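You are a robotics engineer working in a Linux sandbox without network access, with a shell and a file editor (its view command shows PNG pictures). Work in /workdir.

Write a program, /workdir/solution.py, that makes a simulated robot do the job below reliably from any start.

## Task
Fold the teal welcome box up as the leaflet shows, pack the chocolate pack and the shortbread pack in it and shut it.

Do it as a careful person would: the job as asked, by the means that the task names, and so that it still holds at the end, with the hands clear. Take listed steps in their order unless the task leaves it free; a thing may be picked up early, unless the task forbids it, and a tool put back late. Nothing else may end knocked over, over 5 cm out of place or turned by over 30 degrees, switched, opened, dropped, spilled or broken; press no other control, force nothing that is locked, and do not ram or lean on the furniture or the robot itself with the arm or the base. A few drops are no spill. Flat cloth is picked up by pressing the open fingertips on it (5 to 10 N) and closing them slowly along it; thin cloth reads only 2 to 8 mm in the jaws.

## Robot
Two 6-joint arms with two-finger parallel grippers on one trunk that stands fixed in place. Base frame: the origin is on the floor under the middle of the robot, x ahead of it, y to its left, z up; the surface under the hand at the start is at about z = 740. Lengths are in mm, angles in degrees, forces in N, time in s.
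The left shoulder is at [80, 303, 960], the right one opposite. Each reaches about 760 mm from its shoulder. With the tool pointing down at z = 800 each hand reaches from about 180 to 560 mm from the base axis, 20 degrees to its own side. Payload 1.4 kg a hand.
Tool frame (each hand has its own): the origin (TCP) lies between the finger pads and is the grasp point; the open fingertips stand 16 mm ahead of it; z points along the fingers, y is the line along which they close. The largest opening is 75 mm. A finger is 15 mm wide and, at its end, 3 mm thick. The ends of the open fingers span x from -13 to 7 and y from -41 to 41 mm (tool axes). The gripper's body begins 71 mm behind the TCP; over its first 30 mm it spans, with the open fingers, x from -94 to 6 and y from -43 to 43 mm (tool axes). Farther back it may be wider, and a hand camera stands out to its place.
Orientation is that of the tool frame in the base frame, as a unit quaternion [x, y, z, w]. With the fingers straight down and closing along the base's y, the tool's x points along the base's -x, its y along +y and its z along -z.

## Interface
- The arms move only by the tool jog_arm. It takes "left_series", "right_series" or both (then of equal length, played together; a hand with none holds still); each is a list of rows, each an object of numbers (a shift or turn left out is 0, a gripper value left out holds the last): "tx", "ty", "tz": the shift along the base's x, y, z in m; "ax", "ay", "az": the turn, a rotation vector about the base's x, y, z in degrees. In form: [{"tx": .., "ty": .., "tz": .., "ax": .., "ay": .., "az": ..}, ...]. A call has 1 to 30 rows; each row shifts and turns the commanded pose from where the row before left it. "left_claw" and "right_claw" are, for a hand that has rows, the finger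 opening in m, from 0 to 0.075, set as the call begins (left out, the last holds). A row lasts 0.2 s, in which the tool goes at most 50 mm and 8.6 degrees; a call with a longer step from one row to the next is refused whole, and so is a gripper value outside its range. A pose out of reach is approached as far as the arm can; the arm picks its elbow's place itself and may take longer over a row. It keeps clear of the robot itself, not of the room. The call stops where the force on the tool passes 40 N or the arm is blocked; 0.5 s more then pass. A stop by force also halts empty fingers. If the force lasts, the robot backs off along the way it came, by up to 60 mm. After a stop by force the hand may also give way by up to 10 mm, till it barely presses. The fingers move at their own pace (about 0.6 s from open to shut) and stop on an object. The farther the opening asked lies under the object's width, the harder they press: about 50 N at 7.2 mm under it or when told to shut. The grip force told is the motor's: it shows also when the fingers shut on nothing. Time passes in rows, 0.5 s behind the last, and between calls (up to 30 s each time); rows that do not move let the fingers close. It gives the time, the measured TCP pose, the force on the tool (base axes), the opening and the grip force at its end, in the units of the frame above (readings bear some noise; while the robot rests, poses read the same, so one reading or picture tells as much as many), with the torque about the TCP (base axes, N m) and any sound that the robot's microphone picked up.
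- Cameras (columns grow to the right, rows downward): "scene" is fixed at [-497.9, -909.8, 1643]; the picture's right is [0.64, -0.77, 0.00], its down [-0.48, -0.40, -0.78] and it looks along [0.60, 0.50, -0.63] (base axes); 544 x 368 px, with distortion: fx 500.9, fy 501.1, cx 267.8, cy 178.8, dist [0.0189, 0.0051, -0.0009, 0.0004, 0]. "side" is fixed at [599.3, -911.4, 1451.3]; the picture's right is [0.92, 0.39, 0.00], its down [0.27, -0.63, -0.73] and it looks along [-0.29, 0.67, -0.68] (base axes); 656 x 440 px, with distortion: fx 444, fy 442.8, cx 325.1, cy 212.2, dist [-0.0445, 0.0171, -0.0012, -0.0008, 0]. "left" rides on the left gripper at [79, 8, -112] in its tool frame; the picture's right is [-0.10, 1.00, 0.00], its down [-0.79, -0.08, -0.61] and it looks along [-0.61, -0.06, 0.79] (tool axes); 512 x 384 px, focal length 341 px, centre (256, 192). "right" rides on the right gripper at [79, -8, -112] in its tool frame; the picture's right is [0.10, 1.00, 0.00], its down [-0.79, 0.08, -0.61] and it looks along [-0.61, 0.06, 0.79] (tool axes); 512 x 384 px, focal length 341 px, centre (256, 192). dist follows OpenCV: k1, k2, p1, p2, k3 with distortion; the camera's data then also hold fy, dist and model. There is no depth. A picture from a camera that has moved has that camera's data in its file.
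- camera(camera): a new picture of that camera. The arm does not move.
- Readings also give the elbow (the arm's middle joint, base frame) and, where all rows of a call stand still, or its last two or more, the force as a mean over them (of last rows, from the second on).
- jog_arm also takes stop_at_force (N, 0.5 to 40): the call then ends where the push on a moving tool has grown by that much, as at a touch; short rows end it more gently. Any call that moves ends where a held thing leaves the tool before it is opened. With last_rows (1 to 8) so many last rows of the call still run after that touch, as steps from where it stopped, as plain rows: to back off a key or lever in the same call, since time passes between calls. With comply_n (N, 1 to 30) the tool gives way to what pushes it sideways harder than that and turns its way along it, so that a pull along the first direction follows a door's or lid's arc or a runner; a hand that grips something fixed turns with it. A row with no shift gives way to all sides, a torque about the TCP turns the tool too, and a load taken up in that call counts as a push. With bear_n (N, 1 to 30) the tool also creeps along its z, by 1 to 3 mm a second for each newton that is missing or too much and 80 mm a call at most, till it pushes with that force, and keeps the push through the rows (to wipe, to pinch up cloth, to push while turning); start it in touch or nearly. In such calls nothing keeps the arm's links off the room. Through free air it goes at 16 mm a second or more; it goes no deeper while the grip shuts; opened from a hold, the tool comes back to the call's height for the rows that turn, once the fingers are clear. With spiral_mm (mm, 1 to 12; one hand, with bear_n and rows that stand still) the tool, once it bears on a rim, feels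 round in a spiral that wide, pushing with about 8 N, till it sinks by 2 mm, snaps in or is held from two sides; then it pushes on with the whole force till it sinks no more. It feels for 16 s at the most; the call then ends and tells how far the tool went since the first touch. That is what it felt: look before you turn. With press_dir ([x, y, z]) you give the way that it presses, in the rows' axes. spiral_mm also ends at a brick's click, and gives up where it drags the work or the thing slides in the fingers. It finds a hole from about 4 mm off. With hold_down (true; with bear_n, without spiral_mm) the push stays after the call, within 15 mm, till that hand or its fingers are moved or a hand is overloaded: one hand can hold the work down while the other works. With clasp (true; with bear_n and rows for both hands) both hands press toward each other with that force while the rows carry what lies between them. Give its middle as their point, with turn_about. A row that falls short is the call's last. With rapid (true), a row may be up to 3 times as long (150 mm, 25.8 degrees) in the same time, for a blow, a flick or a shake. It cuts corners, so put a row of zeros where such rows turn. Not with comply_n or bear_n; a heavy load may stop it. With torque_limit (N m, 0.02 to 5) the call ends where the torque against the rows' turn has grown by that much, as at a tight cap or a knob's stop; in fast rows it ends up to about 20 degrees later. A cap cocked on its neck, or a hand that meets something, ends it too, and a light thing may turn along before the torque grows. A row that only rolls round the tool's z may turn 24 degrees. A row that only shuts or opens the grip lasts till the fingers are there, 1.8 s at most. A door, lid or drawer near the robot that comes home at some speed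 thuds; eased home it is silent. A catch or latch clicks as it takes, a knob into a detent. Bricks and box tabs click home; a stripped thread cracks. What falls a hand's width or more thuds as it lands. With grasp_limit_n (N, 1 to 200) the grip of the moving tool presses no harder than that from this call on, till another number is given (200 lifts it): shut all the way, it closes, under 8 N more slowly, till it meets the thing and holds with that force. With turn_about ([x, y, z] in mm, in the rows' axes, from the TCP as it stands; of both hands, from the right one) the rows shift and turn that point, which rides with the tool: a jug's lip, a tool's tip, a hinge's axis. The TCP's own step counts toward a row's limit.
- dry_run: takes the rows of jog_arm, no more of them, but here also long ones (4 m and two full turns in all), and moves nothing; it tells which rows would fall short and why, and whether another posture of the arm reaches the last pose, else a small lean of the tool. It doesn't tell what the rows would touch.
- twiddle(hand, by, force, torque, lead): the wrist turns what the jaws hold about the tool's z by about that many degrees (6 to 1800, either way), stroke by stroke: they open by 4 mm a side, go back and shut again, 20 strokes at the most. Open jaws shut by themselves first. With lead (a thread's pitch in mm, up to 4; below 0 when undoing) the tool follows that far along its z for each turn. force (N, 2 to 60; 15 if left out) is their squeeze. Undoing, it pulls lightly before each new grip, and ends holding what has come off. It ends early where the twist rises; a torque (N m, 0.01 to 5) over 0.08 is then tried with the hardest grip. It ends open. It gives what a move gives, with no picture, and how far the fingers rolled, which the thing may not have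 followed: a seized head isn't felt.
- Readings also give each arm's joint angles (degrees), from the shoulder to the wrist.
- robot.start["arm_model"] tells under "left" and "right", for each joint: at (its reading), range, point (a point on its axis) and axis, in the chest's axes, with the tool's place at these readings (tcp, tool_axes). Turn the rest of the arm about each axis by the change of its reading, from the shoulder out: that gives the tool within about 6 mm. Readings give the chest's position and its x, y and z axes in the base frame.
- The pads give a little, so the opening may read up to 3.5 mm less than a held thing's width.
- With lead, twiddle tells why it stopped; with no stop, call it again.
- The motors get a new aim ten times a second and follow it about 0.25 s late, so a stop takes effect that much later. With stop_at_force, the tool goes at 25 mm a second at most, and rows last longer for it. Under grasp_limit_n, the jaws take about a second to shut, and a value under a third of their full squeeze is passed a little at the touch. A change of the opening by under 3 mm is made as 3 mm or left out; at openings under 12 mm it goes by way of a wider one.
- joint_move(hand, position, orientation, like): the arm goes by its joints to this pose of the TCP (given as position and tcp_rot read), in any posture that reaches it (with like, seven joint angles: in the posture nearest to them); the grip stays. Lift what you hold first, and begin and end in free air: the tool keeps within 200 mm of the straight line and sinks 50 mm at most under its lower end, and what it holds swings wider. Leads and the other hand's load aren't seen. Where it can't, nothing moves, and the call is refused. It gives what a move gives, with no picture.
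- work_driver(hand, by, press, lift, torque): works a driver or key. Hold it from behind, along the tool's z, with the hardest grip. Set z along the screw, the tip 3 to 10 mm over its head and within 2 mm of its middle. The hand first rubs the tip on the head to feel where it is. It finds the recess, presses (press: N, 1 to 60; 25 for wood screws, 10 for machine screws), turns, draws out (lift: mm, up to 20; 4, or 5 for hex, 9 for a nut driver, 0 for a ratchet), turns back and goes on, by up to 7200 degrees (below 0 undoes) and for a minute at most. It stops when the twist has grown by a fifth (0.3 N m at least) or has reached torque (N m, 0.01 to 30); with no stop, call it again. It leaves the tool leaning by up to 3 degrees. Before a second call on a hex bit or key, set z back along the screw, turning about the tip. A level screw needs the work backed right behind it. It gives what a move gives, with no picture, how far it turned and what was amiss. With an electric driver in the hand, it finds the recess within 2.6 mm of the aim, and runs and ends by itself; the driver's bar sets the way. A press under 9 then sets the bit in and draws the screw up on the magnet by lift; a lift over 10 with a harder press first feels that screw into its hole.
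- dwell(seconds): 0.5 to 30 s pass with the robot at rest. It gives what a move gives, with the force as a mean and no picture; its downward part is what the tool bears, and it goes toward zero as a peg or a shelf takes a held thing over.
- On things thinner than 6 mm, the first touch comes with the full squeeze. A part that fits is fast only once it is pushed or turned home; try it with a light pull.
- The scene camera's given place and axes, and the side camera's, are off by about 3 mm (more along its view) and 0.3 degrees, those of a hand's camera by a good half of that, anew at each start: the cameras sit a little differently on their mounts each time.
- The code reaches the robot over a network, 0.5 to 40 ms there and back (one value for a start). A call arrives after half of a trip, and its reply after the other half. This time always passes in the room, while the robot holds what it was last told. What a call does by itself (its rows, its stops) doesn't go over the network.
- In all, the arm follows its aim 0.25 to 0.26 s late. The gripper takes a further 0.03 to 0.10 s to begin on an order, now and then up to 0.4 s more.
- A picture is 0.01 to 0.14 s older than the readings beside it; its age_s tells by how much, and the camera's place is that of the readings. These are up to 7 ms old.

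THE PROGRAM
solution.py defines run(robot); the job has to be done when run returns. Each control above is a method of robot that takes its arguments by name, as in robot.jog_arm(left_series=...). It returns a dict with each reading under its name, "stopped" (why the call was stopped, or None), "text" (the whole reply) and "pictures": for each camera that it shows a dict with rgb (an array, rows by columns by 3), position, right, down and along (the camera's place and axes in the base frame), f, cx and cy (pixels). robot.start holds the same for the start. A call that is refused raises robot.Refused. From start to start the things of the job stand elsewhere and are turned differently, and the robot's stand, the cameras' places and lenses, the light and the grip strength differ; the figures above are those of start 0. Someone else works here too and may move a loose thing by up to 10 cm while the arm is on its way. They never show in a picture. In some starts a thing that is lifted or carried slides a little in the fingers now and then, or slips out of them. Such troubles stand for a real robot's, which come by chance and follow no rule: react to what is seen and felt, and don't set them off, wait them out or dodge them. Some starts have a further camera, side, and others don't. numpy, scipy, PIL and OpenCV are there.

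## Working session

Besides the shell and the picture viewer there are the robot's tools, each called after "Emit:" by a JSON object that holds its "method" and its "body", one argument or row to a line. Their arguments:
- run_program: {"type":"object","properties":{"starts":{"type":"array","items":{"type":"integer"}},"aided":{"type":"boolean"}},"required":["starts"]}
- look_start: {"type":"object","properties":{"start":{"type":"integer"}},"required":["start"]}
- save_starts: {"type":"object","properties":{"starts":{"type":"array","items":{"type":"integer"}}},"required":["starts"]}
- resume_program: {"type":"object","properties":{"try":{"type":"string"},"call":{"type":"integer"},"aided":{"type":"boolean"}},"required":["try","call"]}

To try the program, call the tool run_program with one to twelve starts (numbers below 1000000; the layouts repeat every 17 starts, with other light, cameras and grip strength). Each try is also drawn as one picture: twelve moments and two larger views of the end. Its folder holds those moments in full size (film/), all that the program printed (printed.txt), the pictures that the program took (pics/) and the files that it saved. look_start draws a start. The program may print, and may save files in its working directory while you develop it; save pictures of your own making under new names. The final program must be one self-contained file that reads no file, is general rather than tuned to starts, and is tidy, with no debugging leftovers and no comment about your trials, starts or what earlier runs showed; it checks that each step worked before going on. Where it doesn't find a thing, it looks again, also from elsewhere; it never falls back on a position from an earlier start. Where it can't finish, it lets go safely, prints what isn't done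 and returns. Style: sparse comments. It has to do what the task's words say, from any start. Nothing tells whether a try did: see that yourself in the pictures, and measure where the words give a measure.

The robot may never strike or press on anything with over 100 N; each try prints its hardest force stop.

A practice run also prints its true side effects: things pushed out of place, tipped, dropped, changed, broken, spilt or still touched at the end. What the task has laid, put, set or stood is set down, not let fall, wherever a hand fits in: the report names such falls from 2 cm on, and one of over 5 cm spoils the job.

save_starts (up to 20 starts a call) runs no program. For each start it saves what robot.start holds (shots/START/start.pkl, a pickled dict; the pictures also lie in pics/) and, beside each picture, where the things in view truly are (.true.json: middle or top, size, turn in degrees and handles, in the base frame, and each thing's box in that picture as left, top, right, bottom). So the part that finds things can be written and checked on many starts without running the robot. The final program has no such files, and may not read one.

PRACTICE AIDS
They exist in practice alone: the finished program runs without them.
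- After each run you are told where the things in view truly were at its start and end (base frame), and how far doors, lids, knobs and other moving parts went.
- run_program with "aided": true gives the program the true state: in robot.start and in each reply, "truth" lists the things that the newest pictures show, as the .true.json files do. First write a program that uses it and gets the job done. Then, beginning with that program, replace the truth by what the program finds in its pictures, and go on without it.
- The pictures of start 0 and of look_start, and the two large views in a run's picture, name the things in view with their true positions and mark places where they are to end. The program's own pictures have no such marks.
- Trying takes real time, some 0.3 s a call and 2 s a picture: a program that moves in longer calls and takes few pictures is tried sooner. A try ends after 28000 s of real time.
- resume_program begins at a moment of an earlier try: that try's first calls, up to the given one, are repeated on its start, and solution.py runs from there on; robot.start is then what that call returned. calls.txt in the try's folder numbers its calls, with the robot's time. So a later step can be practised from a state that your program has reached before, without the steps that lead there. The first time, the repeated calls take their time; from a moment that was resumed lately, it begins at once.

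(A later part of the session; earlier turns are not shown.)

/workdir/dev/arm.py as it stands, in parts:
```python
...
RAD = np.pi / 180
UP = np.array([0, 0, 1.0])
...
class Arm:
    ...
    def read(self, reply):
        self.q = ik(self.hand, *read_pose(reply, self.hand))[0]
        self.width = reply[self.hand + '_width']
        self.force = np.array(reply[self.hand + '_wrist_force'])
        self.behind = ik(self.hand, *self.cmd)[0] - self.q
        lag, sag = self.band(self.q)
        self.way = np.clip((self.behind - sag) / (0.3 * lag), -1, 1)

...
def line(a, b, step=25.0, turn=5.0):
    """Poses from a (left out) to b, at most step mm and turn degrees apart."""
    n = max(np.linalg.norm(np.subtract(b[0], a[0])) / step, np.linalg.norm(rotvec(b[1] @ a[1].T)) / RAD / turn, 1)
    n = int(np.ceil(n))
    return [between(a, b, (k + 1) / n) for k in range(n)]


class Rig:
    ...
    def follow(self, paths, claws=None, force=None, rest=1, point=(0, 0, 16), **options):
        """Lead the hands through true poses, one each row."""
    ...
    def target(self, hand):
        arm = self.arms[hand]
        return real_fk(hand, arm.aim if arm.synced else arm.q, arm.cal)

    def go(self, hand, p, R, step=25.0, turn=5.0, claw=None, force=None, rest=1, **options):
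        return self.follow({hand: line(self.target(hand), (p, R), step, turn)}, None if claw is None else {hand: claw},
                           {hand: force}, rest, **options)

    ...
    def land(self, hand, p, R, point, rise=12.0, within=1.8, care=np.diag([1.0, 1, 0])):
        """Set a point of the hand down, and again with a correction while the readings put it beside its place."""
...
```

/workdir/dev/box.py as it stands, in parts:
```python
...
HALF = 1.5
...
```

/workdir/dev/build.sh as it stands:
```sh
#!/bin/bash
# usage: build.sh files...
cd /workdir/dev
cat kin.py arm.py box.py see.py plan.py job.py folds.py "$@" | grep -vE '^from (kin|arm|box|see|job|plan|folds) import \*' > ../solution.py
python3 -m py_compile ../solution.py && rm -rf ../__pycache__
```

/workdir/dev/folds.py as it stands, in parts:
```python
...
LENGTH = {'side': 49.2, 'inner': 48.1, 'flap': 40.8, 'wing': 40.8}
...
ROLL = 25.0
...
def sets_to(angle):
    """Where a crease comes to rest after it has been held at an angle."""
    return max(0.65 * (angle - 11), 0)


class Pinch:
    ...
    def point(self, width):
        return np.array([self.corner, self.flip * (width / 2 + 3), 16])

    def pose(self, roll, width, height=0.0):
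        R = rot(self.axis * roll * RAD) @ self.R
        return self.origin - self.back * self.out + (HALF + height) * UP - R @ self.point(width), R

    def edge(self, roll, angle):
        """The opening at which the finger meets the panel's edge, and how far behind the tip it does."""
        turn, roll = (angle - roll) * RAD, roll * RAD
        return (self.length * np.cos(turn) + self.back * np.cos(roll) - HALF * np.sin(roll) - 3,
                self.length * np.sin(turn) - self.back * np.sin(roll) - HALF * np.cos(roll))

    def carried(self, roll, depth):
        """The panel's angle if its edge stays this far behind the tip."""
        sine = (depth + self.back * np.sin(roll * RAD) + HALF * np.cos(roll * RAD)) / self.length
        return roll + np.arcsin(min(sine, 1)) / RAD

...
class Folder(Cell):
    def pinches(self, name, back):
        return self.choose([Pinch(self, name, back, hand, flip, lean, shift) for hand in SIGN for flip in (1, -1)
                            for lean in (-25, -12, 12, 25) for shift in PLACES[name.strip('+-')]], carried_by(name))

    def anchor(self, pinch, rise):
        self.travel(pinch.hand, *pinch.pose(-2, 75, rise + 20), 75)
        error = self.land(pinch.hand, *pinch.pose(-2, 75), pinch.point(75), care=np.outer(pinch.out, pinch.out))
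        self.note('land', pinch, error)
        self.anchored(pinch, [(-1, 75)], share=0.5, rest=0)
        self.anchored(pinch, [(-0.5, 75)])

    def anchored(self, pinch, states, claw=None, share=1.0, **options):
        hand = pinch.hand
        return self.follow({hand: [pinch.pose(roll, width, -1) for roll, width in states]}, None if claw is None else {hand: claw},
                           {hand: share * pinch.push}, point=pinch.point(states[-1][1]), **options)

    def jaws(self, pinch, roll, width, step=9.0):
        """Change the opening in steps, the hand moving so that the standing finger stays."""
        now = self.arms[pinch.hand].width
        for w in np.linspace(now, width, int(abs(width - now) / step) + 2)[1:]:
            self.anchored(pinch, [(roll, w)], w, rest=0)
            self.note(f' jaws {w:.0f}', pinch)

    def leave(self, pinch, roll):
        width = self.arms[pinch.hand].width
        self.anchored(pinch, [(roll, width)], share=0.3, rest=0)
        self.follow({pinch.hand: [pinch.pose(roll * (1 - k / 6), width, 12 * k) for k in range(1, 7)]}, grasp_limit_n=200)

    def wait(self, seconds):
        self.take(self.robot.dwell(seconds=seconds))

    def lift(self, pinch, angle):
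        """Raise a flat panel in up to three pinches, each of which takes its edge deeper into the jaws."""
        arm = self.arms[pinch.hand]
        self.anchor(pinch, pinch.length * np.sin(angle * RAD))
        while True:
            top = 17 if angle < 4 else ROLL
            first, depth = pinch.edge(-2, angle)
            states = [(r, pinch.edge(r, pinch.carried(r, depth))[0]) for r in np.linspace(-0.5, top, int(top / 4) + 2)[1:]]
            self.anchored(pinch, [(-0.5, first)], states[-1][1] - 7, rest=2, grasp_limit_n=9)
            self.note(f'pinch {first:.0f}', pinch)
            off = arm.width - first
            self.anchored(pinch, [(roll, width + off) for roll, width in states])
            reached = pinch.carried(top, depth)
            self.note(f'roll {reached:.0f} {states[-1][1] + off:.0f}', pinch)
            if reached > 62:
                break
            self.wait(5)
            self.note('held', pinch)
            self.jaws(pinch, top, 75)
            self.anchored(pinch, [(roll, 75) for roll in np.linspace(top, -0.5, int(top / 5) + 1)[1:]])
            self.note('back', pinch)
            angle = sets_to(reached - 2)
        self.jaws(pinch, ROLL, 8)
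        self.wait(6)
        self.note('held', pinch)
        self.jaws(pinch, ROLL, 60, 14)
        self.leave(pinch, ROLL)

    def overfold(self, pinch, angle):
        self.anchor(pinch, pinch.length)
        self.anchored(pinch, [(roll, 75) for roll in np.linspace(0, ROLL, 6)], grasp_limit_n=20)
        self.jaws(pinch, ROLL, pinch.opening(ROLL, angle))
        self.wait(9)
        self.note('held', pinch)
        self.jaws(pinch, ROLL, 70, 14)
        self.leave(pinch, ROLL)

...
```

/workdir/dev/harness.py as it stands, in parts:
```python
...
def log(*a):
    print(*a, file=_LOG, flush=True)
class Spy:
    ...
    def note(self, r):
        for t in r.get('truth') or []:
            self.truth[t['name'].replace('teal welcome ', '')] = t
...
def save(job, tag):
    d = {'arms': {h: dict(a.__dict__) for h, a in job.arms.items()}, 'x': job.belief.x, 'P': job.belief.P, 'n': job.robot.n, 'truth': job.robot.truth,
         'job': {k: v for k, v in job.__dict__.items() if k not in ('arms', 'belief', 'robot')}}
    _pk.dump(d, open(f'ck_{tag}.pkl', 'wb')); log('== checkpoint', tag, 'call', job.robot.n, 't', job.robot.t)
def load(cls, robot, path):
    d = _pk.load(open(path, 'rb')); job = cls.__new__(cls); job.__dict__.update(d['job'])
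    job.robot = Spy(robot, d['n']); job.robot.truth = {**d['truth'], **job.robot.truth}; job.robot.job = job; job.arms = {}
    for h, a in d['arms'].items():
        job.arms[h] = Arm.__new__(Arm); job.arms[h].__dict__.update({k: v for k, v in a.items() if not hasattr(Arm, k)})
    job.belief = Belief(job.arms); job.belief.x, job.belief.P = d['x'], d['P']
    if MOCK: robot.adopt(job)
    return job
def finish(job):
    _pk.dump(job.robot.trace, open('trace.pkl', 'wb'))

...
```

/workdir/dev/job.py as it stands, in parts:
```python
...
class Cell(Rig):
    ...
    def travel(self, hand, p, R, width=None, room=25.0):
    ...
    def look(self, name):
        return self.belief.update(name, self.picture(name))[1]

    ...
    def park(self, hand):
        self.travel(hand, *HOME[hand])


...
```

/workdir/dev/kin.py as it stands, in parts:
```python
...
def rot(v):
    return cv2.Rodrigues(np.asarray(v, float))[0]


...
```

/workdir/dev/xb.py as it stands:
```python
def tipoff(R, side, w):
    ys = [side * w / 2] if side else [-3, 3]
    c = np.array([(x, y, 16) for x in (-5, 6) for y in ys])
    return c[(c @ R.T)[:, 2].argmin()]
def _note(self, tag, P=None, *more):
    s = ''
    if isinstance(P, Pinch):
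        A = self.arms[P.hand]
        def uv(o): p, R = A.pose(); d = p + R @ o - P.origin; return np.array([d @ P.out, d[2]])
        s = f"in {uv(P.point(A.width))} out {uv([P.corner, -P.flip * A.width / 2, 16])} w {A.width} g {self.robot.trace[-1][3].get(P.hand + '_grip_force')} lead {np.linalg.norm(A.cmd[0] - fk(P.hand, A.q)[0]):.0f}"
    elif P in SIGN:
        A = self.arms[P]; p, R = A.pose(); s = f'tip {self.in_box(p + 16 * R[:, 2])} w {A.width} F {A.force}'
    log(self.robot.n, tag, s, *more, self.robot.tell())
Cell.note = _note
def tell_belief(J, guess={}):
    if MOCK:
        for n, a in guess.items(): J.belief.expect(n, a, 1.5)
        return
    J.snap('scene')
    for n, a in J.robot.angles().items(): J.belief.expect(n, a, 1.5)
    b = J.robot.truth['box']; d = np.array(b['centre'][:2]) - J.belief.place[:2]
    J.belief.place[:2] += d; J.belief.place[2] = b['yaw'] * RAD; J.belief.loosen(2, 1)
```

```bash
cd /workdir/runs; cat $(ls -d * | tail -1)/log.txt | cut -c1-200
```

```text
side- ('right', 1, -12, 0)
31 land in [-22.3   1. ] out [55.7 -1.1] w 75.0 g 0.0 lead 19 [-1.5  0.1  0. ] T 354,-43,741 y177 t0 
34 pinch 70 in [-21.8  -3.4] out [46.3 -3.4] w 65.1 g 6.1 lead 78 T 353,-43,741 y177 t0 side-=1
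35 roll 28 63 in [-24.3  -3.8] out [36.1 14.6] w 60.1 g 0.1 lead 91 T 353,-43,741 y177 t0 
36 held in [-24.4  -3.7] out [35.9 14.8] w 60.1 g 0.1 lead 91 T 353,-43,741 y177 t0 
37  jaws 68 in [-22.8  -2.3] out [44.1 19.4] w 67.3 g 0.0 lead 89 T 353,-43,741 y177 t0 
38  jaws 75 in [-24.2  -2.1] out [49.7 20.9] w 74.4 g 0.0 lead 89 T 353,-43,741 y177 t0 
39 back in [-22.6  -1.8] out [55.2 -1.7] w 74.8 g 0.1 lead 74 T 353,-43,741 y177 t0 
40 pinch 69 in [-20.9  -3.2] out [44.6 -4.1] w 62.5 g 8.1 lead 78 T 352,-43,741 y177 t0 side-=2
41 roll 50 56 in [-22.   -3.7] out [32.  22.4] w 57.0 g 0.0 lead 94 T 352,-43,741 y177 t0 side-=4
42 held in [-21.7  -3.3] out [32.2 22.9] w 57.0 g 0.1 lead 94 T 352,-43,741 y177 t0 side-=4
43  jaws 63 in [-20.7  -2.3] out [37.9 26.5] w 62.3 g 0.0 lead 91 T 352,-43,741 y177 t0 side-=4
44  jaws 69 in [-21.  -2.] out [43.4 29.3] w 68.6 g 0.1 lead 92 T 352,-43,741 y177 t0 side-=4
45  jaws 75 in [-20.8  -2.1] out [48.5 31.1] w 73.9 g 0.0 lead 91 T 351,-43,741 y177 t0 side-=4
46 back in [-19.   -2.1] out [58.4 -1.4] w 74.4 g 0.1 lead 75 T 351,-43,741 y177 t0 side-=4
47 pinch 65 in [-19.5  -3.5] out [44.4 -4.2] w 60.9 g 15.7 lead 80 T 352,-43,741 y177 t0 side-=4
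48 roll 66 51 in [-18.3  -3.9] out [31.1 20.2] w 51.9 g 6.3 lead 96 T 349,-44,741 y177 t0 side-=34
49  jaws 43 in [-18.4  -4. ] out [30.6 20.6] w 51.9 g 5.3 lead 99 T 349,-43,741 y177 t0 side-=34
50  jaws 34 in [-16.5  -2.8] out [19.4 15.4] w 37.2 g 0.0 lead 99 T 346,-44,741 y177 t0 side-=13
51  jaws 26 in [-16.8  -3.9] out [8.8 9. ] w 25.7 g 0.1 lead 96 T 346,-44,741 y177 t0 side-=13
52  jaws 17 in [-16.2  -3.8] out [2.8 5.8] w 18.3 g 0.1 lead 98 T 347,-44,741 y177 t0 side-=13
53  jaws 8 in [-15.3  -3.7] out [-7.5  0.2] w 5.7 g 0.1 lead 96 T 347,-43,741 y177 t0 side-=13
54 held in [-15.  -3.] out [-5.2  2. ] w 8.1 g 0.1 lead 98 T 347,-43,741 y177 t0 side-=13
55  jaws 21 in [-16.   -2.4] out [5.1 8.1] w 20.5 g 0.1 lead 94 T 345,-43,741 y177 t0 side-=13
56  jaws 34 in [-18.7  -2.3] out [14.5 13.7] w 33.9 g 0.0 lead 93 T 343,-43,741 y177 t0 side-=13
57  jaws 47 in [-19.8  -2.2] out [24.5 19. ] w 46.2 g 0.1 lead 92 T 341,-43,741 y177 t0 side-=13
58  jaws 60 in [-20.7  -2.2] out [35.5 24.8] w 59.4 g 0.0 lead 91 T 340,-43,741 y177 t0 side-=13
look 62 right 0.97 [337.1 -41.8] 177.7 side-=12 | T 338,-43,741 y177 t0 side-=13
side- ('right', 1, 12, 35)
66 land in [-44.2   5. ] out [33.7  3.4] w 75.0 g 0.0 lead 21 [-0.8  0.   0. ] T 338,-43,744 y177 t2 side-=6
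70  jaws 65 in [-47.   -2.8] out [16.  26.3] w 66.4 g 0.0 lead 74 T 339,-43,741 y177 t0 side-=8
71  jaws 57 in [-45.8  -2.9] out [ 6.5 21.6] w 54.8 g 0.0 lead 74 T 340,-43,741 y177 t0 side-=8
72  jaws 48 in [-45.2  -2.9] out [ 0.2 18.3] w 47.1 g 0.0 lead 75 T 341,-43,741 y177 t0 side-=8
73  jaws 40 in [-44.7  -3.1] out [-7.1 14.5] w 38.5 g 0.2 lead 75 T 342,-43,741 y177 t0 side-=8
74  jaws 31 in [-44.2  -2.9] out [-14.7  11.2] w 29.7 g 0.0 lead 76 T 343,-43,741 y177 t0 side-=8
75 held in [-44.3  -2.9] out [-14.8  11.3] w 29.7 g 0.1 lead 75 T 343,-43,741 y177 t0 side-=8
76  jaws 43 in [-43.4  -1.8] out [-3.  18.1] w 42.0 g 0.0 lead 70 T 342,-43,741 y177 t0 side-=8
77  jaws 57 in [-44.7  -1.5] out [ 8.7 23.8] w 56.1 g 0.1 lead 72 T 341,-43,741 y177 t0 side-=8
78  jaws 70 in [-45.7  -1.5] out [19.8 29.1] w 69.3 g 0.0 lead 71 T 340,-43,741 y177 t0 side-=8
look 82 right 1.04 [336.6 -42.9] 177.6 side-=7 | T 339,-43,742 y177 t0 side-=8
== checkpoint side- call 83 t 161.6
```

```bash
cd /workdir/dev; python3 - <<'EOF'
s=open('folds.py').read()
a=s.index("    def anchor(self"); b=s.index("    def anchored(")
s=s[:a]+'''    def anchor(self, pinch, rise):
        self.travel(pinch.hand, *pinch.pose(-2, 75, rise + 20), 75)
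        error = self.land(pinch.hand, *pinch.pose(-2, 75), pinch.point(75), care=np.outer(pinch.out, pinch.out))
        self.note('land', pinch, error)
        self.anchored(pinch, [(-1, 75)], share=0.5, rest=0)
        self.anchored(pinch, [(-0.5, 75)])

    def engage(self, pinch, angle):
        """Slide the outer fingertip along the table until it pushes the panel's edge, then stand the inner one on the card."""
        hand, tip = pinch.hand, pinch.outer(75)
        reach = pinch.length * np.cos(angle * RAD)
        pinch.back = 78 - reach
        self.follow({hand: line(self.target(hand), pinch.by_outer(-5, reach + 8, 10), 12)}, {hand: 75}, rest=0, grasp_limit_n=200)
        self.go(hand, *pinch.by_outer(-5, reach + 8, -3), 5)
        self.note('land', pinch)
        self.follow({hand: [pinch.by_outer(-5, reach + u, -2) for u in (8, 5, 2, -1, -4, -6)]}, force={hand: -3 * UP - 1.5 * pinch.out}, point=tip)
        p, R = self.arms[hand].pose()
        pinch.origin = pinch.origin + pinch.out * ((p + R @ tip - pinch.origin) @ pinch.out - reach)
        self.note('slid', pinch)
        self.anchored(pinch, [(-3, 75), (-1.5, 75)], share=0.5, rest=0)
        self.anchored(pinch, [(-0.5, 75)])

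'''+s[b:]
a=s.index("    def lift(self"); b=s.index("    def overfold(")
s=s[:a]+'''    def lift(self, pinch, angle, squeeze=14):
        """Raise a flat panel in several pinches, each of which takes its edge deeper into the jaws."""
        arm = self.arms[pinch.hand]
        self.travel(pinch.hand, *pinch.by_outer(-5, pinch.length + 8, pinch.length * np.sin(angle * RAD) + 25), 75)
        for _ in range(6):
            top = 17 if angle < 4 else ROLL
            self.engage(pinch, angle)
            self.note('stand', pinch)
            first, depth = pinch.edge(-2, angle)
            states = [(r, pinch.edge(r, pinch.carried(r, depth))[0]) for r in np.linspace(-0.5, top, int(top / 4) + 2)[1:]]
            claw = states[-1][1] - 10
            self.anchored(pinch, [(-0.5, first - 1)], claw, rest=2, grasp_limit_n=squeeze)
            self.note(f'pinch {first:.0f}', pinch)
            off = arm.width - first
            self.anchored(pinch, [(roll, width + off) for roll, width in states])
            reached = pinch.carried(top, depth)
            self.note(f'roll {reached:.0f} {states[-1][1] + off:.0f}', pinch)
            if arm.width > claw + 1.5 or reached > 65:
                if reached > 65:
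                    break
                self.wait(5)
                self.note('held', pinch)
                angle = sets_to(reached - 2)
            self.jaws(pinch, top, 75, 20)
            self.anchored(pinch, [(top, 75)], share=0.3, rest=0)
        self.jaws(pinch, ROLL, 8)
        self.wait(6)
        self.note('held', pinch)
        self.jaws(pinch, ROLL, 60, 14)
        self.leave(pinch, ROLL)

'''+s[b:]
s=s.replace('''    def pose(self, roll, width, height=0.0):''','''    def outer(self, width):
        return np.array([self.corner, -self.flip * width / 2, 16])

    def by_outer(self, roll, out, height):
        R = rot(self.axis * roll * RAD) @ self.R
        return self.origin + out * self.out + (height - HALF) * UP - R @ self.outer(75), R

    def pose(self, roll, width, height=0.0):''')
open('folds.py','w').write(s)
EOF
cat > x7.py <<'EOF'
def panel(J, name, goal):
    P = J.pinches(name, 78 - LENGTH[name.strip('+-')])[0]; log(name, P.options); h = P.hand
    J.lift(P, 0); tell_belief(J, {name: 65}); J.look(h); J.park(h)
    if J.belief.angle(name) < 55: return
    P = J.pinches(name, 45)[0]; log(name, P.options); h = P.hand
    J.overfold(P, goal); tell_belief(J, {name: 82}); J.look(h); J.park(h)
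    save(J, name)
def run(robot):
    J = load(Folder, robot, '/workdir/runs/008_start10/ck_cal.pkl'); robot = J.robot
    try:
        panel(J, 'side-', 136)
        panel(J, 'flap', 150)
    finally: finish(J)
EOF
./build.sh harness.py xb.py x7.py; python3 mock.py; grep -E "^(side|flap)" /tmp/mock/log.txt
```

```text
mock calls 180 sim 153 real 2
side- ('right', 1, -12, 0)
side- ('right', 1, -12, 0)
flap ('right', 1, -12, 0)
flap ('right', 1, -12, 0)
```

Emit:
{"method": "resume_program", "body": {
  "try": "008_start10",
  "call": 28,
  "aided": true
}}

```text
start 10: the program ran to its end; ended at 266 s after 146 calls; force stops 0; side effects: none; picture: runs/022_start10/film.png
truly, at the start (base frame, mm): teal welcome box middle [354.0, -43.0, 741.0], turned 177.0 degrees; chocolate pack middle [479.0, 314.0, 749.0], turned 81.0 degrees; teal welcome box inside top [354.0, -45.0, 743.0], turned 177.0 degrees; shortbread pack middle [265.0, 203.0, 750.0], turned 0.0 degrees; teal welcome box right side middle [238.0, -37.0, 741.0], turned to 0.0 degrees (shut 90.0, open 0.0); teal welcome box inner wall middle [363.0, 118.0, 741.0], turned to 0.0 degrees (shut 90.0, open 0.0); teal welcome box right front ear middle [244.0, 70.0, 741.0], turned to -0.0 degrees (shut 90.0, open 0.0); teal welcome box wall top middle [362.0, 91.0, 741.0], turned to -0.0 degrees (shut 90.0, open 0.0); teal welcome box right back ear middle [232.0, -142.0, 741.0], turned to 0.0 degrees (shut 90.0, open 0.0); teal welcome box front wall middle [360.0, 63.0, 741.0], turned to -0.0 degrees (shut 90.0, open 0.0); teal welcome box back wall middle [348.0, -150.0, 741.0], turned to -0.0 degrees (shut 90.0, open 0.0); teal welcome box left side middle [470.0, -50.0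, 741.0], turned to 0.0 degrees (shut 90.0, open 0.0); teal welcome box right lid wing middle [237.0, -248.0, 741.0], turned to 0.0 degrees (shut 90.0, open 0.0); teal welcome box left front ear middle [476.0, 57.0, 741.0], turned to -0.0 degrees (shut 90.0, open 0.0); teal welcome box left back ear middle [464.0, -155.0, 741.0], turned to 0.0 degrees (shut 90.0, open 0.0); teal welcome box lid middle [342.0, -250.0, 741.0], turned to 0.0 degrees (shut 90.0, open 0.0)
truly, at the end (base frame, mm): teal welcome box middle [346.0, -53.0, 742.0], turned 176.0 degrees; chocolate pack middle [479.0, 314.0, 749.0], turned 81.0 degrees; teal welcome box inside top [345.0, -54.0, 743.0], turned 176.0 degrees; shortbread pack middle [265.0, 203.0, 750.0], turned 0.0 degrees; teal welcome box lid flap middle [327.0, -355.0, 745.0], turned to 9.1 degrees (shut 90.0, open 0.0); teal welcome box lid middle [333.0, -259.0, 741.0], turned to 0.0 degrees (shut 90.0, open 0.0); teal welcome box right lid wing middle [227.0, -256.0, 742.0], turned to 0.2 degrees (shut 90.0, open 0.0); teal welcome box left lid wing middle [438.0, -269.0, 742.0], turned to 0.2 degrees (shut 90.0, open 0.0); teal welcome box back wall middle [339.0, -159.0, 742.0], turned to -0.0 degrees (shut 90.0, open 0.0); teal welcome box right back ear middle [223.0, -151.0, 742.0], turned to 0.2 degrees (shut 90.0, open 0.0); teal welcome box left back ear middle [455.0, -165.0, 742.0], turned to 0.5 degrees (shut 90.0, open 0.0); teal welcome box inner wall middle [356.0, 109.0, 742.0], turned to -0.0 degrees (shut 90.0, open 0.0); teal welcome box wall top middle [354.0, 81.0, 742.0], turned to -0.0 degrees (shut 90.0, open 0.0); teal welcome box right front ear middle [236.0, 62.0, 742.0], turned to 0.1 degrees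 (shut 90.0, open 0.0); teal welcome box front wall middle [352.0, 54.0, 742.0], turned to 0.0 degrees (shut 90.0, open 0.0); teal welcome box right side middle [230.0, -45.0, 742.0], turned to 0.0 degrees (shut 90.0, open 0.0)
truly, parts that move: teal welcome box right side turns from 90 (shut) to 0 (open) degrees: 0 at the start, 0 to 0 on the way, 0 at the end; teal welcome box inner wall turns from 90 (shut) to 0 (open) degrees: 0 at the start, 0 to 0 on the way, -0 at the end; teal welcome box right front ear turns from 90 (shut) to 0 (open) degrees: -0 at the start, -0 to 0.1 on the way, 0.1 at the end; teal welcome box wall top turns from 90 (shut) to 0 (open) degrees: -0 at the start, -0 to -0 on the way, -0 at the end; teal welcome box right back ear turns from 90 (shut) to 0 (open) degrees: 0 at the start, 0 to 0.2 on the way, 0.2 at the end; teal welcome box front wall turns from 90 (shut) to 0 (open) degrees: -0 at the start, -0 to 0.1 on the way, 0 at the end; teal welcome box back wall turns from 90 (shut) to 0 (open) degrees: -0 at the start, -0 to 0.1 on the way, -0 at the end; teal welcome box left side turns from 90 (shut) to 0 (open) degrees: 0 at the start, 0 to 0.2 on the way, 0 at the end
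```

```bash
cd /workdir/runs; cat $(ls -d * | tail -1)/log.txt | cut -c1-200
```

```text
side- ('right', 1, -12, 0)
31 land in [-19.3   5.7] out [58.4 -0.4] w 75.0 g 0.0 lead 19 T 354,-43,741 y177 t0 
32 slid in [-28.7   1.6] out [49.2 -2.4] w 75.0 g 0.0 lead 45 T 354,-43,741 y177 t0 
34 stand in [-29.7  -3.4] out [48.1 -3.7] w 74.8 g 0.1 lead 76 T 354,-43,741 y177 t0 
35 pinch 75 in [-27.6  -2.5] out [41.4 -3.1] w 66.0 g 15.7 lead 76 T 355,-44,741 y177 t0 
36 roll 30 63 in [-31.3  -3.6] out [31.6 15.4] w 62.7 g 0.0 lead 90 T 355,-44,741 y177 t0 
37  jaws 75 in [-30.4  -1.9] out [43.2 20.9] w 74.1 g 0.1 lead 89 T 355,-44,741 y177 t0 
40 land in [-18.8   4.2] out [58.8 -1.8] w 74.8 g 0.1 lead 17 T 354,-44,741 y177 t0 
41 slid in [-28.6   1.2] out [49.1 -2.5] w 74.8 g 0.8 lead 45 T 354,-44,741 y177 t0 
43 stand in [-28.2  -2.9] out [49.2 -3.5] w 74.4 g 0.0 lead 79 T 354,-44,741 y177 t0 
44 pinch 75 in [-26.8  -2.6] out [37.5 -3.8] w 61.4 g 0.0 lead 77 T 355,-44,741 y177 t0 
45 roll 30 58 in [-31.1  -3.6] out [30.1 14.7] w 60.9 g 0.1 lead 92 T 355,-44,741 y177 t0 
46  jaws 75 in [-29.9  -2.3] out [43.8 21.3] w 74.4 g 0.0 lead 90 T 354,-44,741 y177 t0 
49 land in [-18.3   5.6] out [59.5 -0.1] w 75.0 g 0.0 lead 18 T 351,-45,742 y177 t0 
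50 slid in [-28.7   1.5] out [49.2 -2.4] w 75.0 g 0.4 lead 45 T 351,-45,742 y177 t0 
52 stand in [-29.8  -3.9] out [48.  -4.7] w 74.8 g 0.1 lead 78 T 351,-45,741 y177 t0 
53 pinch 75 in [-27.7  -3. ] out [37.1 -4.3] w 61.8 g 0.0 lead 76 T 352,-45,741 y177 t0 
54 roll 30 59 in [-31.6  -3.8] out [30.  15.1] w 61.4 g 0.2 lead 91 T 352,-45,741 y177 t0 
55  jaws 75 in [-30.6  -2.2] out [43.2 21.2] w 74.4 g 0.0 lead 89 T 352,-45,741 y177 t0 
58 land in [-19.3   4.8] out [58.5 -1.1] w 75.0 g 0.1 lead 18 T 351,-45,741 y177 t0 
59 slid in [-28.7   1.3] out [49.2 -2.4] w 75.0 g 0.0 lead 46 T 351,-45,741 y177 t0 
61 stand in [-29.4  -3.9] out [48.4 -4.5] w 74.8 g 0.1 lead 80 T 351,-45,741 y177 t0 
62 pinch 75 in [-28.4  -4. ] out [36.9 -5.5] w 62.3 g 0.1 lead 77 T 352,-45,741 y177 t0 
63 roll 30 59 in [-31.2  -3.7] out [30.8 15.2] w 61.8 g 0.2 lead 92 T 352,-45,741 y177 t0 
64  jaws 75 in [-30.1  -2.2] out [43.5 20.8] w 74.1 g 0.1 lead 90 T 352,-45,741 y177 t0 
67 land in [-22.2   5.2] out [55.1 -1.6] w 74.6 g 0.1 lead 17 T 350,-45,741 y177 t0 
68 slid in [-28.6   2.4] out [49.1 -2.1] w 74.8 g 0.2 lead 43 T 350,-45,741 y177 t0 
70 stand in [-29.3  -3.5] out [48.3 -4.2] w 74.6 g 0.1 lead 80 T 350,-45,741 y177 t0 
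71 pinch 75 in [-26.9  -2.6] out [37.7 -3.6] w 61.6 g 0.2 lead 79 T 351,-45,741 y177 t0 
72 roll 30 59 in [-30.8  -3.4] out [30.3 15.3] w 60.9 g 0.0 lead 92 T 351,-45,741 y177 t0 
73  jaws 75 in [-30.3  -2.4] out [43.5 20.9] w 74.4 g 0.1 lead 89 T 351,-45,741 y177 t0 
76 land in [-19.8   5.7] out [58.  -0.3] w 75.0 g 0.1 lead 19 T 349,-45,742 y177 t0 
77 slid in [-28.7   1.5] out [49.2 -2.7] w 75.0 g 0.1 lead 45 T 349,-45,742 y177 t0 
79 stand in [-29.5  -3.6] out [48.3 -3.6] w 74.8 g 0.0 lead 81 T 349,-45,742 y177 t0 
80 pinch 75 in [-27.4  -2.9] out [37.2 -3.6] w 61.6 g 0.2 lead 80 T 350,-45,742 y177 t0 
81 roll 30 59 in [-31.1  -3.6] out [30.2 15.2] w 61.2 g 0.0 lead 92 T 350,-45,741 y177 t0 
82  jaws 75 in [-30.1  -2.2] out [43.7 21.1] w 74.4 g 0.0 lead 90 T 350,-45,741 y177 t0 
84  jaws 66 in [-29.9  -2.7] out [34.3 27.1] w 67.8 g 0.2 lead 93 T 350,-46,741 y177 t0 
85  jaws 58 in [-28.   -2.4] out [25.6 23.3] w 56.5 g 0.1 lead 94 T 351,-45,741 y177 t0 
86  jaws 50 in [-27.8  -3. ] out [19.4 19.6] w 49.3 g 0.0 lead 94 T 351,-45,742 y177 t0 
87  jaws 41 in [-26.6  -2.4] out [13.9 16.8] w 41.8 g 0.1 lead 95 T 352,-45,742 y177 t0 
88  jaws 33 in [-25.5  -2.6] out [ 5.2 12.4] w 31.2 g 0.1 lead 95 T 353,-45,741 y177 t0 
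89  jaws 25 in [-25.5  -3.2] out [-1.3  8.7] w 24.0 g 0.1 lead 95 T 354,-45,741 y176 t0 
90  jaws 16 in [-25.   -3.2] out [-7.5  5.4] w 16.5 g 0.1 lead 95 T 354,-45,742 y176 t0 
91  jaws 8 in [-24.5  -3.5] out [-14.3   1.6] w 8.4 g 0.1 lead 95 T 355,-45,741 y176 t0 
92 held in [-24.   -2.9] out [-13.8   2.2] w 8.4 g 0.1 lead 96 T 355,-45,741 y176 t0 
93  jaws 21 in [-24.6  -2.3] out [-3.1  8.1] w 20.9 g 0.1 lead 92 T 354,-45,741 y176 t0 
94  jaws 34 in [-27.7  -2.3] out [ 4.9 13. ] w 33.0 g 0.0 lead 90 T 350,-46,741 y177 t0 
95  jaws 47 in [-29.1  -2.2] out [15.7 18.5] w 46.4 g 0.1 lead 89 T 349,-46,741 y177 t0 
96  jaws 60 in [-31.2  -2.3] out [25.1 23.7] w 59.0 g 0.0 lead 89 T 348,-46,741 y177 t0 
look 100 right 1.0 [345.4 -43.9] 177.4  | T 347,-46,742 y177 t0 
flap ('right', 1, -12, 0)
104 land in [-27.7   4. ] out [49.6 -2.6] w 74.6 g 0.2 lead 10 T 347,-46,742 y177 t0 
105 slid in [-37.    0.3] out [40.7 -2.8] w 74.8 g 1.8 lead 23 T 347,-46,742 y177 t0 
107 stand in [-35.9  -2. ] out [41.2 -2.4] w 74.1 g 0.0 lead 38 T 347,-46,741 y177 t0 
108 pinch 75 in [-35.1  -1.6] out [34.8 -2.2] w 66.9 g 13.0 lead 39 T 347,-46,741 y177 t0 
109 roll 36 63 in [-36.8  -1. ] out [23.7 17.5] w 60.3 g 0.1 lead 33 T 347,-47,742 y177 t0 
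110  jaws 75 in [-36.6  -1.4] out [37.  22.6] w 74.4 g 0.0 lead 44 T 347,-47,741 y177 t0 
113 land in [-29.6   4.4] out [48.2 -2.2] w 75.0 g 0.1 lead 10 T 347,-47,742 y177 t0 
114 slid in [-37.1   0.5] out [40.8 -2.9] w 75.0 g 0.0 lead 22 T 347,-47,742 y177 t0 
116 stand in [-35.9  -1.6] out [41.9 -2.7] w 74.8 g 0.0 lead 41 T 347,-47,741 y177 t0 
117 pinch 75 in [-34.5  -1.5] out [32.3 -2.9] w 63.8 g 11.1 lead 41 T 347,-47,742 y177 t0 
118 roll 36 59 in [-36.5  -1. ] out [24.9 17.7] w 61.2 g 4.7 lead 35 T 347,-47,742 y177 t0 flap=31
119  jaws 75 in [-35.9  -1.7] out [37.8 21.9] w 74.4 g 0.1 lead 45 T 347,-47,742 y177 t0 flap=9
122 land in [-30.1   4.6] out [47.6 -2.2] w 75.0 g 0.0 lead 10 T 347,-48,742 y177 t0 flap=9
123 slid in [-37.1   0.7] out [40.8 -2.6] w 75.0 g 0.1 lead 23 T 347,-48,742 y177 t0 flap=9
125 stand in [-36.2  -1.7] out [41.4 -1.9] w 74.6 g 0.0 lead 41 T 347,-48,742 y177 t0 flap=9
126 pinch 75 in [-35.1  -1.7] out [29.5 -3. ] w 61.6 g 0.1 lead 40 T 347,-48,742 y177 t0 flap=9
127 roll 36 57 in [-37.2  -1.2] out [24.2 17.7] w 61.2 g 0.2 lead 36 T 347,-48,742 y177 t0 flap=9
128  jaws 75 in [-36.8  -1.8] out [36.9 21.8] w 74.4 g 0.0 lead 45 T 347,-48,742 y177 t0 flap=9
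131 land in [-29.4   4.6] out [48.3 -2.3] w 75.0 g 0.0 lead 10 T 347,-48,742 y177 t0 flap=9
132 slid in [-37.1   1.1] out [40.8 -2.7] w 75.0 g 0.1 lead 23 T 347,-48,742 y177 t0 flap=9
134 stand in [-36.2  -1.8] out [41.6 -2.7] w 74.8 g 0.1 lead 40 T 347,-48,742 y177 t0 flap=9
135 pinch 75 in [-35.3  -1.5] out [29.2 -3. ] w 61.6 g 0.0 lead 40 T 347,-49,742 y177 t0 flap=9
136 roll 36 57 in [-37.3  -1.2] out [24.2 18. ] w 61.4 g 0.1 lead 36 T 347,-49,742 y177 t0 flap=9
137  jaws 75 in [-36.9  -1.6] out [37.  21.7] w 74.4 g 0.2 lead 48 T 347,-49,742 y177 t0 flap=9
140 land in [-28.2   5.2] out [49.5 -1.3] w 75.0 g 0.1 lead 11 T 347,-49,742 y177 t0 flap=9
141 slid in [-37.1   1. ] out [40.8 -2.7] w 75.0 g 0.3 lead 24 T 347,-49,742 y177 t0 flap=9
143 stand in [-36.1  -1.6] out [41.7 -2.6] w 74.8 g 0.1 lead 41 T 347,-49,742 y177 t0 flap=9
144 pinch 75 in [-34.8  -1.5] out [30.1 -3.1] w 62.0 g 0.0 lead 41 T 347,-50,742 y177 t0 flap=9
145 roll 36 58 in [-37.2  -1.1] out [24.6 17.7] w 61.6 g 0.0 lead 38 T 347,-50,742 y177 t0 flap=9
146  jaws 75 in [-36.8  -1.8] out [36.3 21.3] w 73.7 g 0.0 lead 46 T 347,-50,742 y177 t0 flap=9
149 land in [-27.8   4.2] out [49.5 -2.5] w 74.6 g 0.2 lead 10 T 346,-50,742 y177 t0 flap=9
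150 slid in [-37.    0.2] out [40.7 -2.7] w 74.8 g 1.8 lead 25 T 346,-50,742 y177 t0 flap=9
152 stand in [-36.   -2.3] out [41.1 -2.9] w 74.1 g 0.1 lead 39 T 346,-50,742 y177 t0 flap=9
153 pinch 75 in [-34.7  -1.5] out [30.1 -3.2] w 61.8 g 0.0 lead 40 T 347,-50,742 y177 t0 flap=9
154 roll 36 57 in [-37.1  -1.3] out [24.4 17.9] w 61.4 g 0.1 lead 41 T 347,-50,741 y177 t0 flap=9
155  jaws 75 in [-37.2  -1.1] out [36.5 22.6] w 74.4 g 0.1 lead 47 T 347,-50,742 y177 t0 flap=9
157  jaws 66 in [-36.7  -1.4] out [27.6 28.1] w 67.8 g 0.0 lead 37 T 346,-51,742 y177 t0 flap=9
158  jaws 58 in [-35.4  -1.1] out [18.5 24.3] w 56.5 g 0.1 lead 36 T 346,-52,741 y177 t0 flap=9
159  jaws 50 in [-35.1  -1.1] out [12.2 21.2] w 49.3 g 0.1 lead 37 T 346,-53,742 y177 t0 flap=9
160  jaws 41 in [-34.9  -1.3] out [ 5.7 17.7] w 41.8 g 0.1 lead 37 T 346,-53,742 y177 t0 flap=9
161  jaws 33 in [-34.5  -1.4] out [-0.6 14.6] w 34.5 g 0.0 lead 38 T 346,-54,742 y177 t0 flap=9
162  jaws 25 in [-35.3  -0.8] out [-11.5  10.4] w 23.3 g 0.0 lead 36 T 346,-53,741 y177 t0 flap=9
163  jaws 16 in [-35.4  -1.2] out [-18.1   6.8] w 16.1 g 0.1 lead 36 T 346,-53,742 y176 t0 flap=9
164  jaws 8 in [-35.1  -1.1] out [-25.    3.5] w 8.1 g 0.1 lead 37 T 345,-53,742 y176 t0 flap=9
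165 held in [-35.3  -1. ] out [-25.2   3.7] w 8.1 g 0.0 lead 37 T 345,-53,742 y176 t0 flap=9
166  jaws 21 in [-35.1  -1.6] out [-14.3   8.7] w 20.2 g 0.1 lead 42 T 346,-53,742 y176 t0 flap=9
167  jaws 34 in [-34.7  -1.6] out [-2.2 14.7] w 33.4 g 0.0 lead 42 T 346,-53,742 y176 t0 flap=9
168  jaws 47 in [-33.8  -1.4] out [10.5 20.5] w 46.4 g 0.1 lead 43 T 346,-53,742 y176 t0 flap=9
169  jaws 60 in [-33.8  -1.3] out [21.4 25.9] w 58.5 g 0.0 lead 43 T 346,-53,742 y176 t0 flap=9
look 173 right 1.0 [343.3 -51.4] 176.7 flap=9 | T 346,-53,742 y176 t0 flap=9
```

```bash
cd /workdir; ls; ls dev; wc -l dev/*.py; ls runs | tail -30
```

```text
dev
pics
runs
shots
solution.py
start0
a1.py
a10.py
a11.py
a12.py
a2.py
a3.py
a4.py
a5.py
a6.py
a7.py
a8.py
a9.py
arm.py
box.py
box0.py
build.sh
e1.py
e2.py
e3.py
f1.py
folds.py
geo.py
harness.py
job.py
k0.py
kin.py
mock.py
o1.py
plan.py
rect.py
see.py
t1.py
t2.py
x0.py
x1.py
x2.py
x3.py
x4.py
x5.py
x6.py
x7.py
x8.py
xb.py
    23 dev/a1.py
    13 dev/a10.py
    16 dev/a11.py
    16 dev/a12.py
    24 dev/a2.py
    28 dev/a3.py
    26 dev/a4.py
    24 dev/a5.py
    17 dev/a6.py
    25 dev/a7.py
    12 dev/a8.py
    10 dev/a9.py
   273 dev/arm.py
    97 dev/box.py
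    68 dev/box0.py
    44 dev/e1.py
    47 dev/e2.py
    22 dev/e3.py
    25 dev/f1.py
   204 dev/folds.py
    43 dev/geo.py
    60 dev/harness.py
   144 dev/job.py
    24 dev/k0.py
    92 dev/kin.py
    24 dev/mock.py
    14 dev/o1.py
   115 dev/plan.py
    49 dev/rect.py
   303 dev/see.py
    28 dev/t1.py
    17 dev/t2.py
    29 dev/x0.py
    39 dev/x1.py
    28 dev/x2.py
    43 dev/x3.py
    47 dev/x4.py
    20 dev/x5.py
    20 dev/x6.py
    13 dev/x7.py
    16 dev/x8.py
    22 dev/xb.py
  2204 total
002_start3
003_start10
004_start10
005_start10
006_start10
007_start10
008_start10
009_start10
010_start10
011_start10
012_start10
013_start10
014_start10
015_start10
016_start10
017_start10
018_start10
019_start10
020_start10
021_start10
022_start10
```

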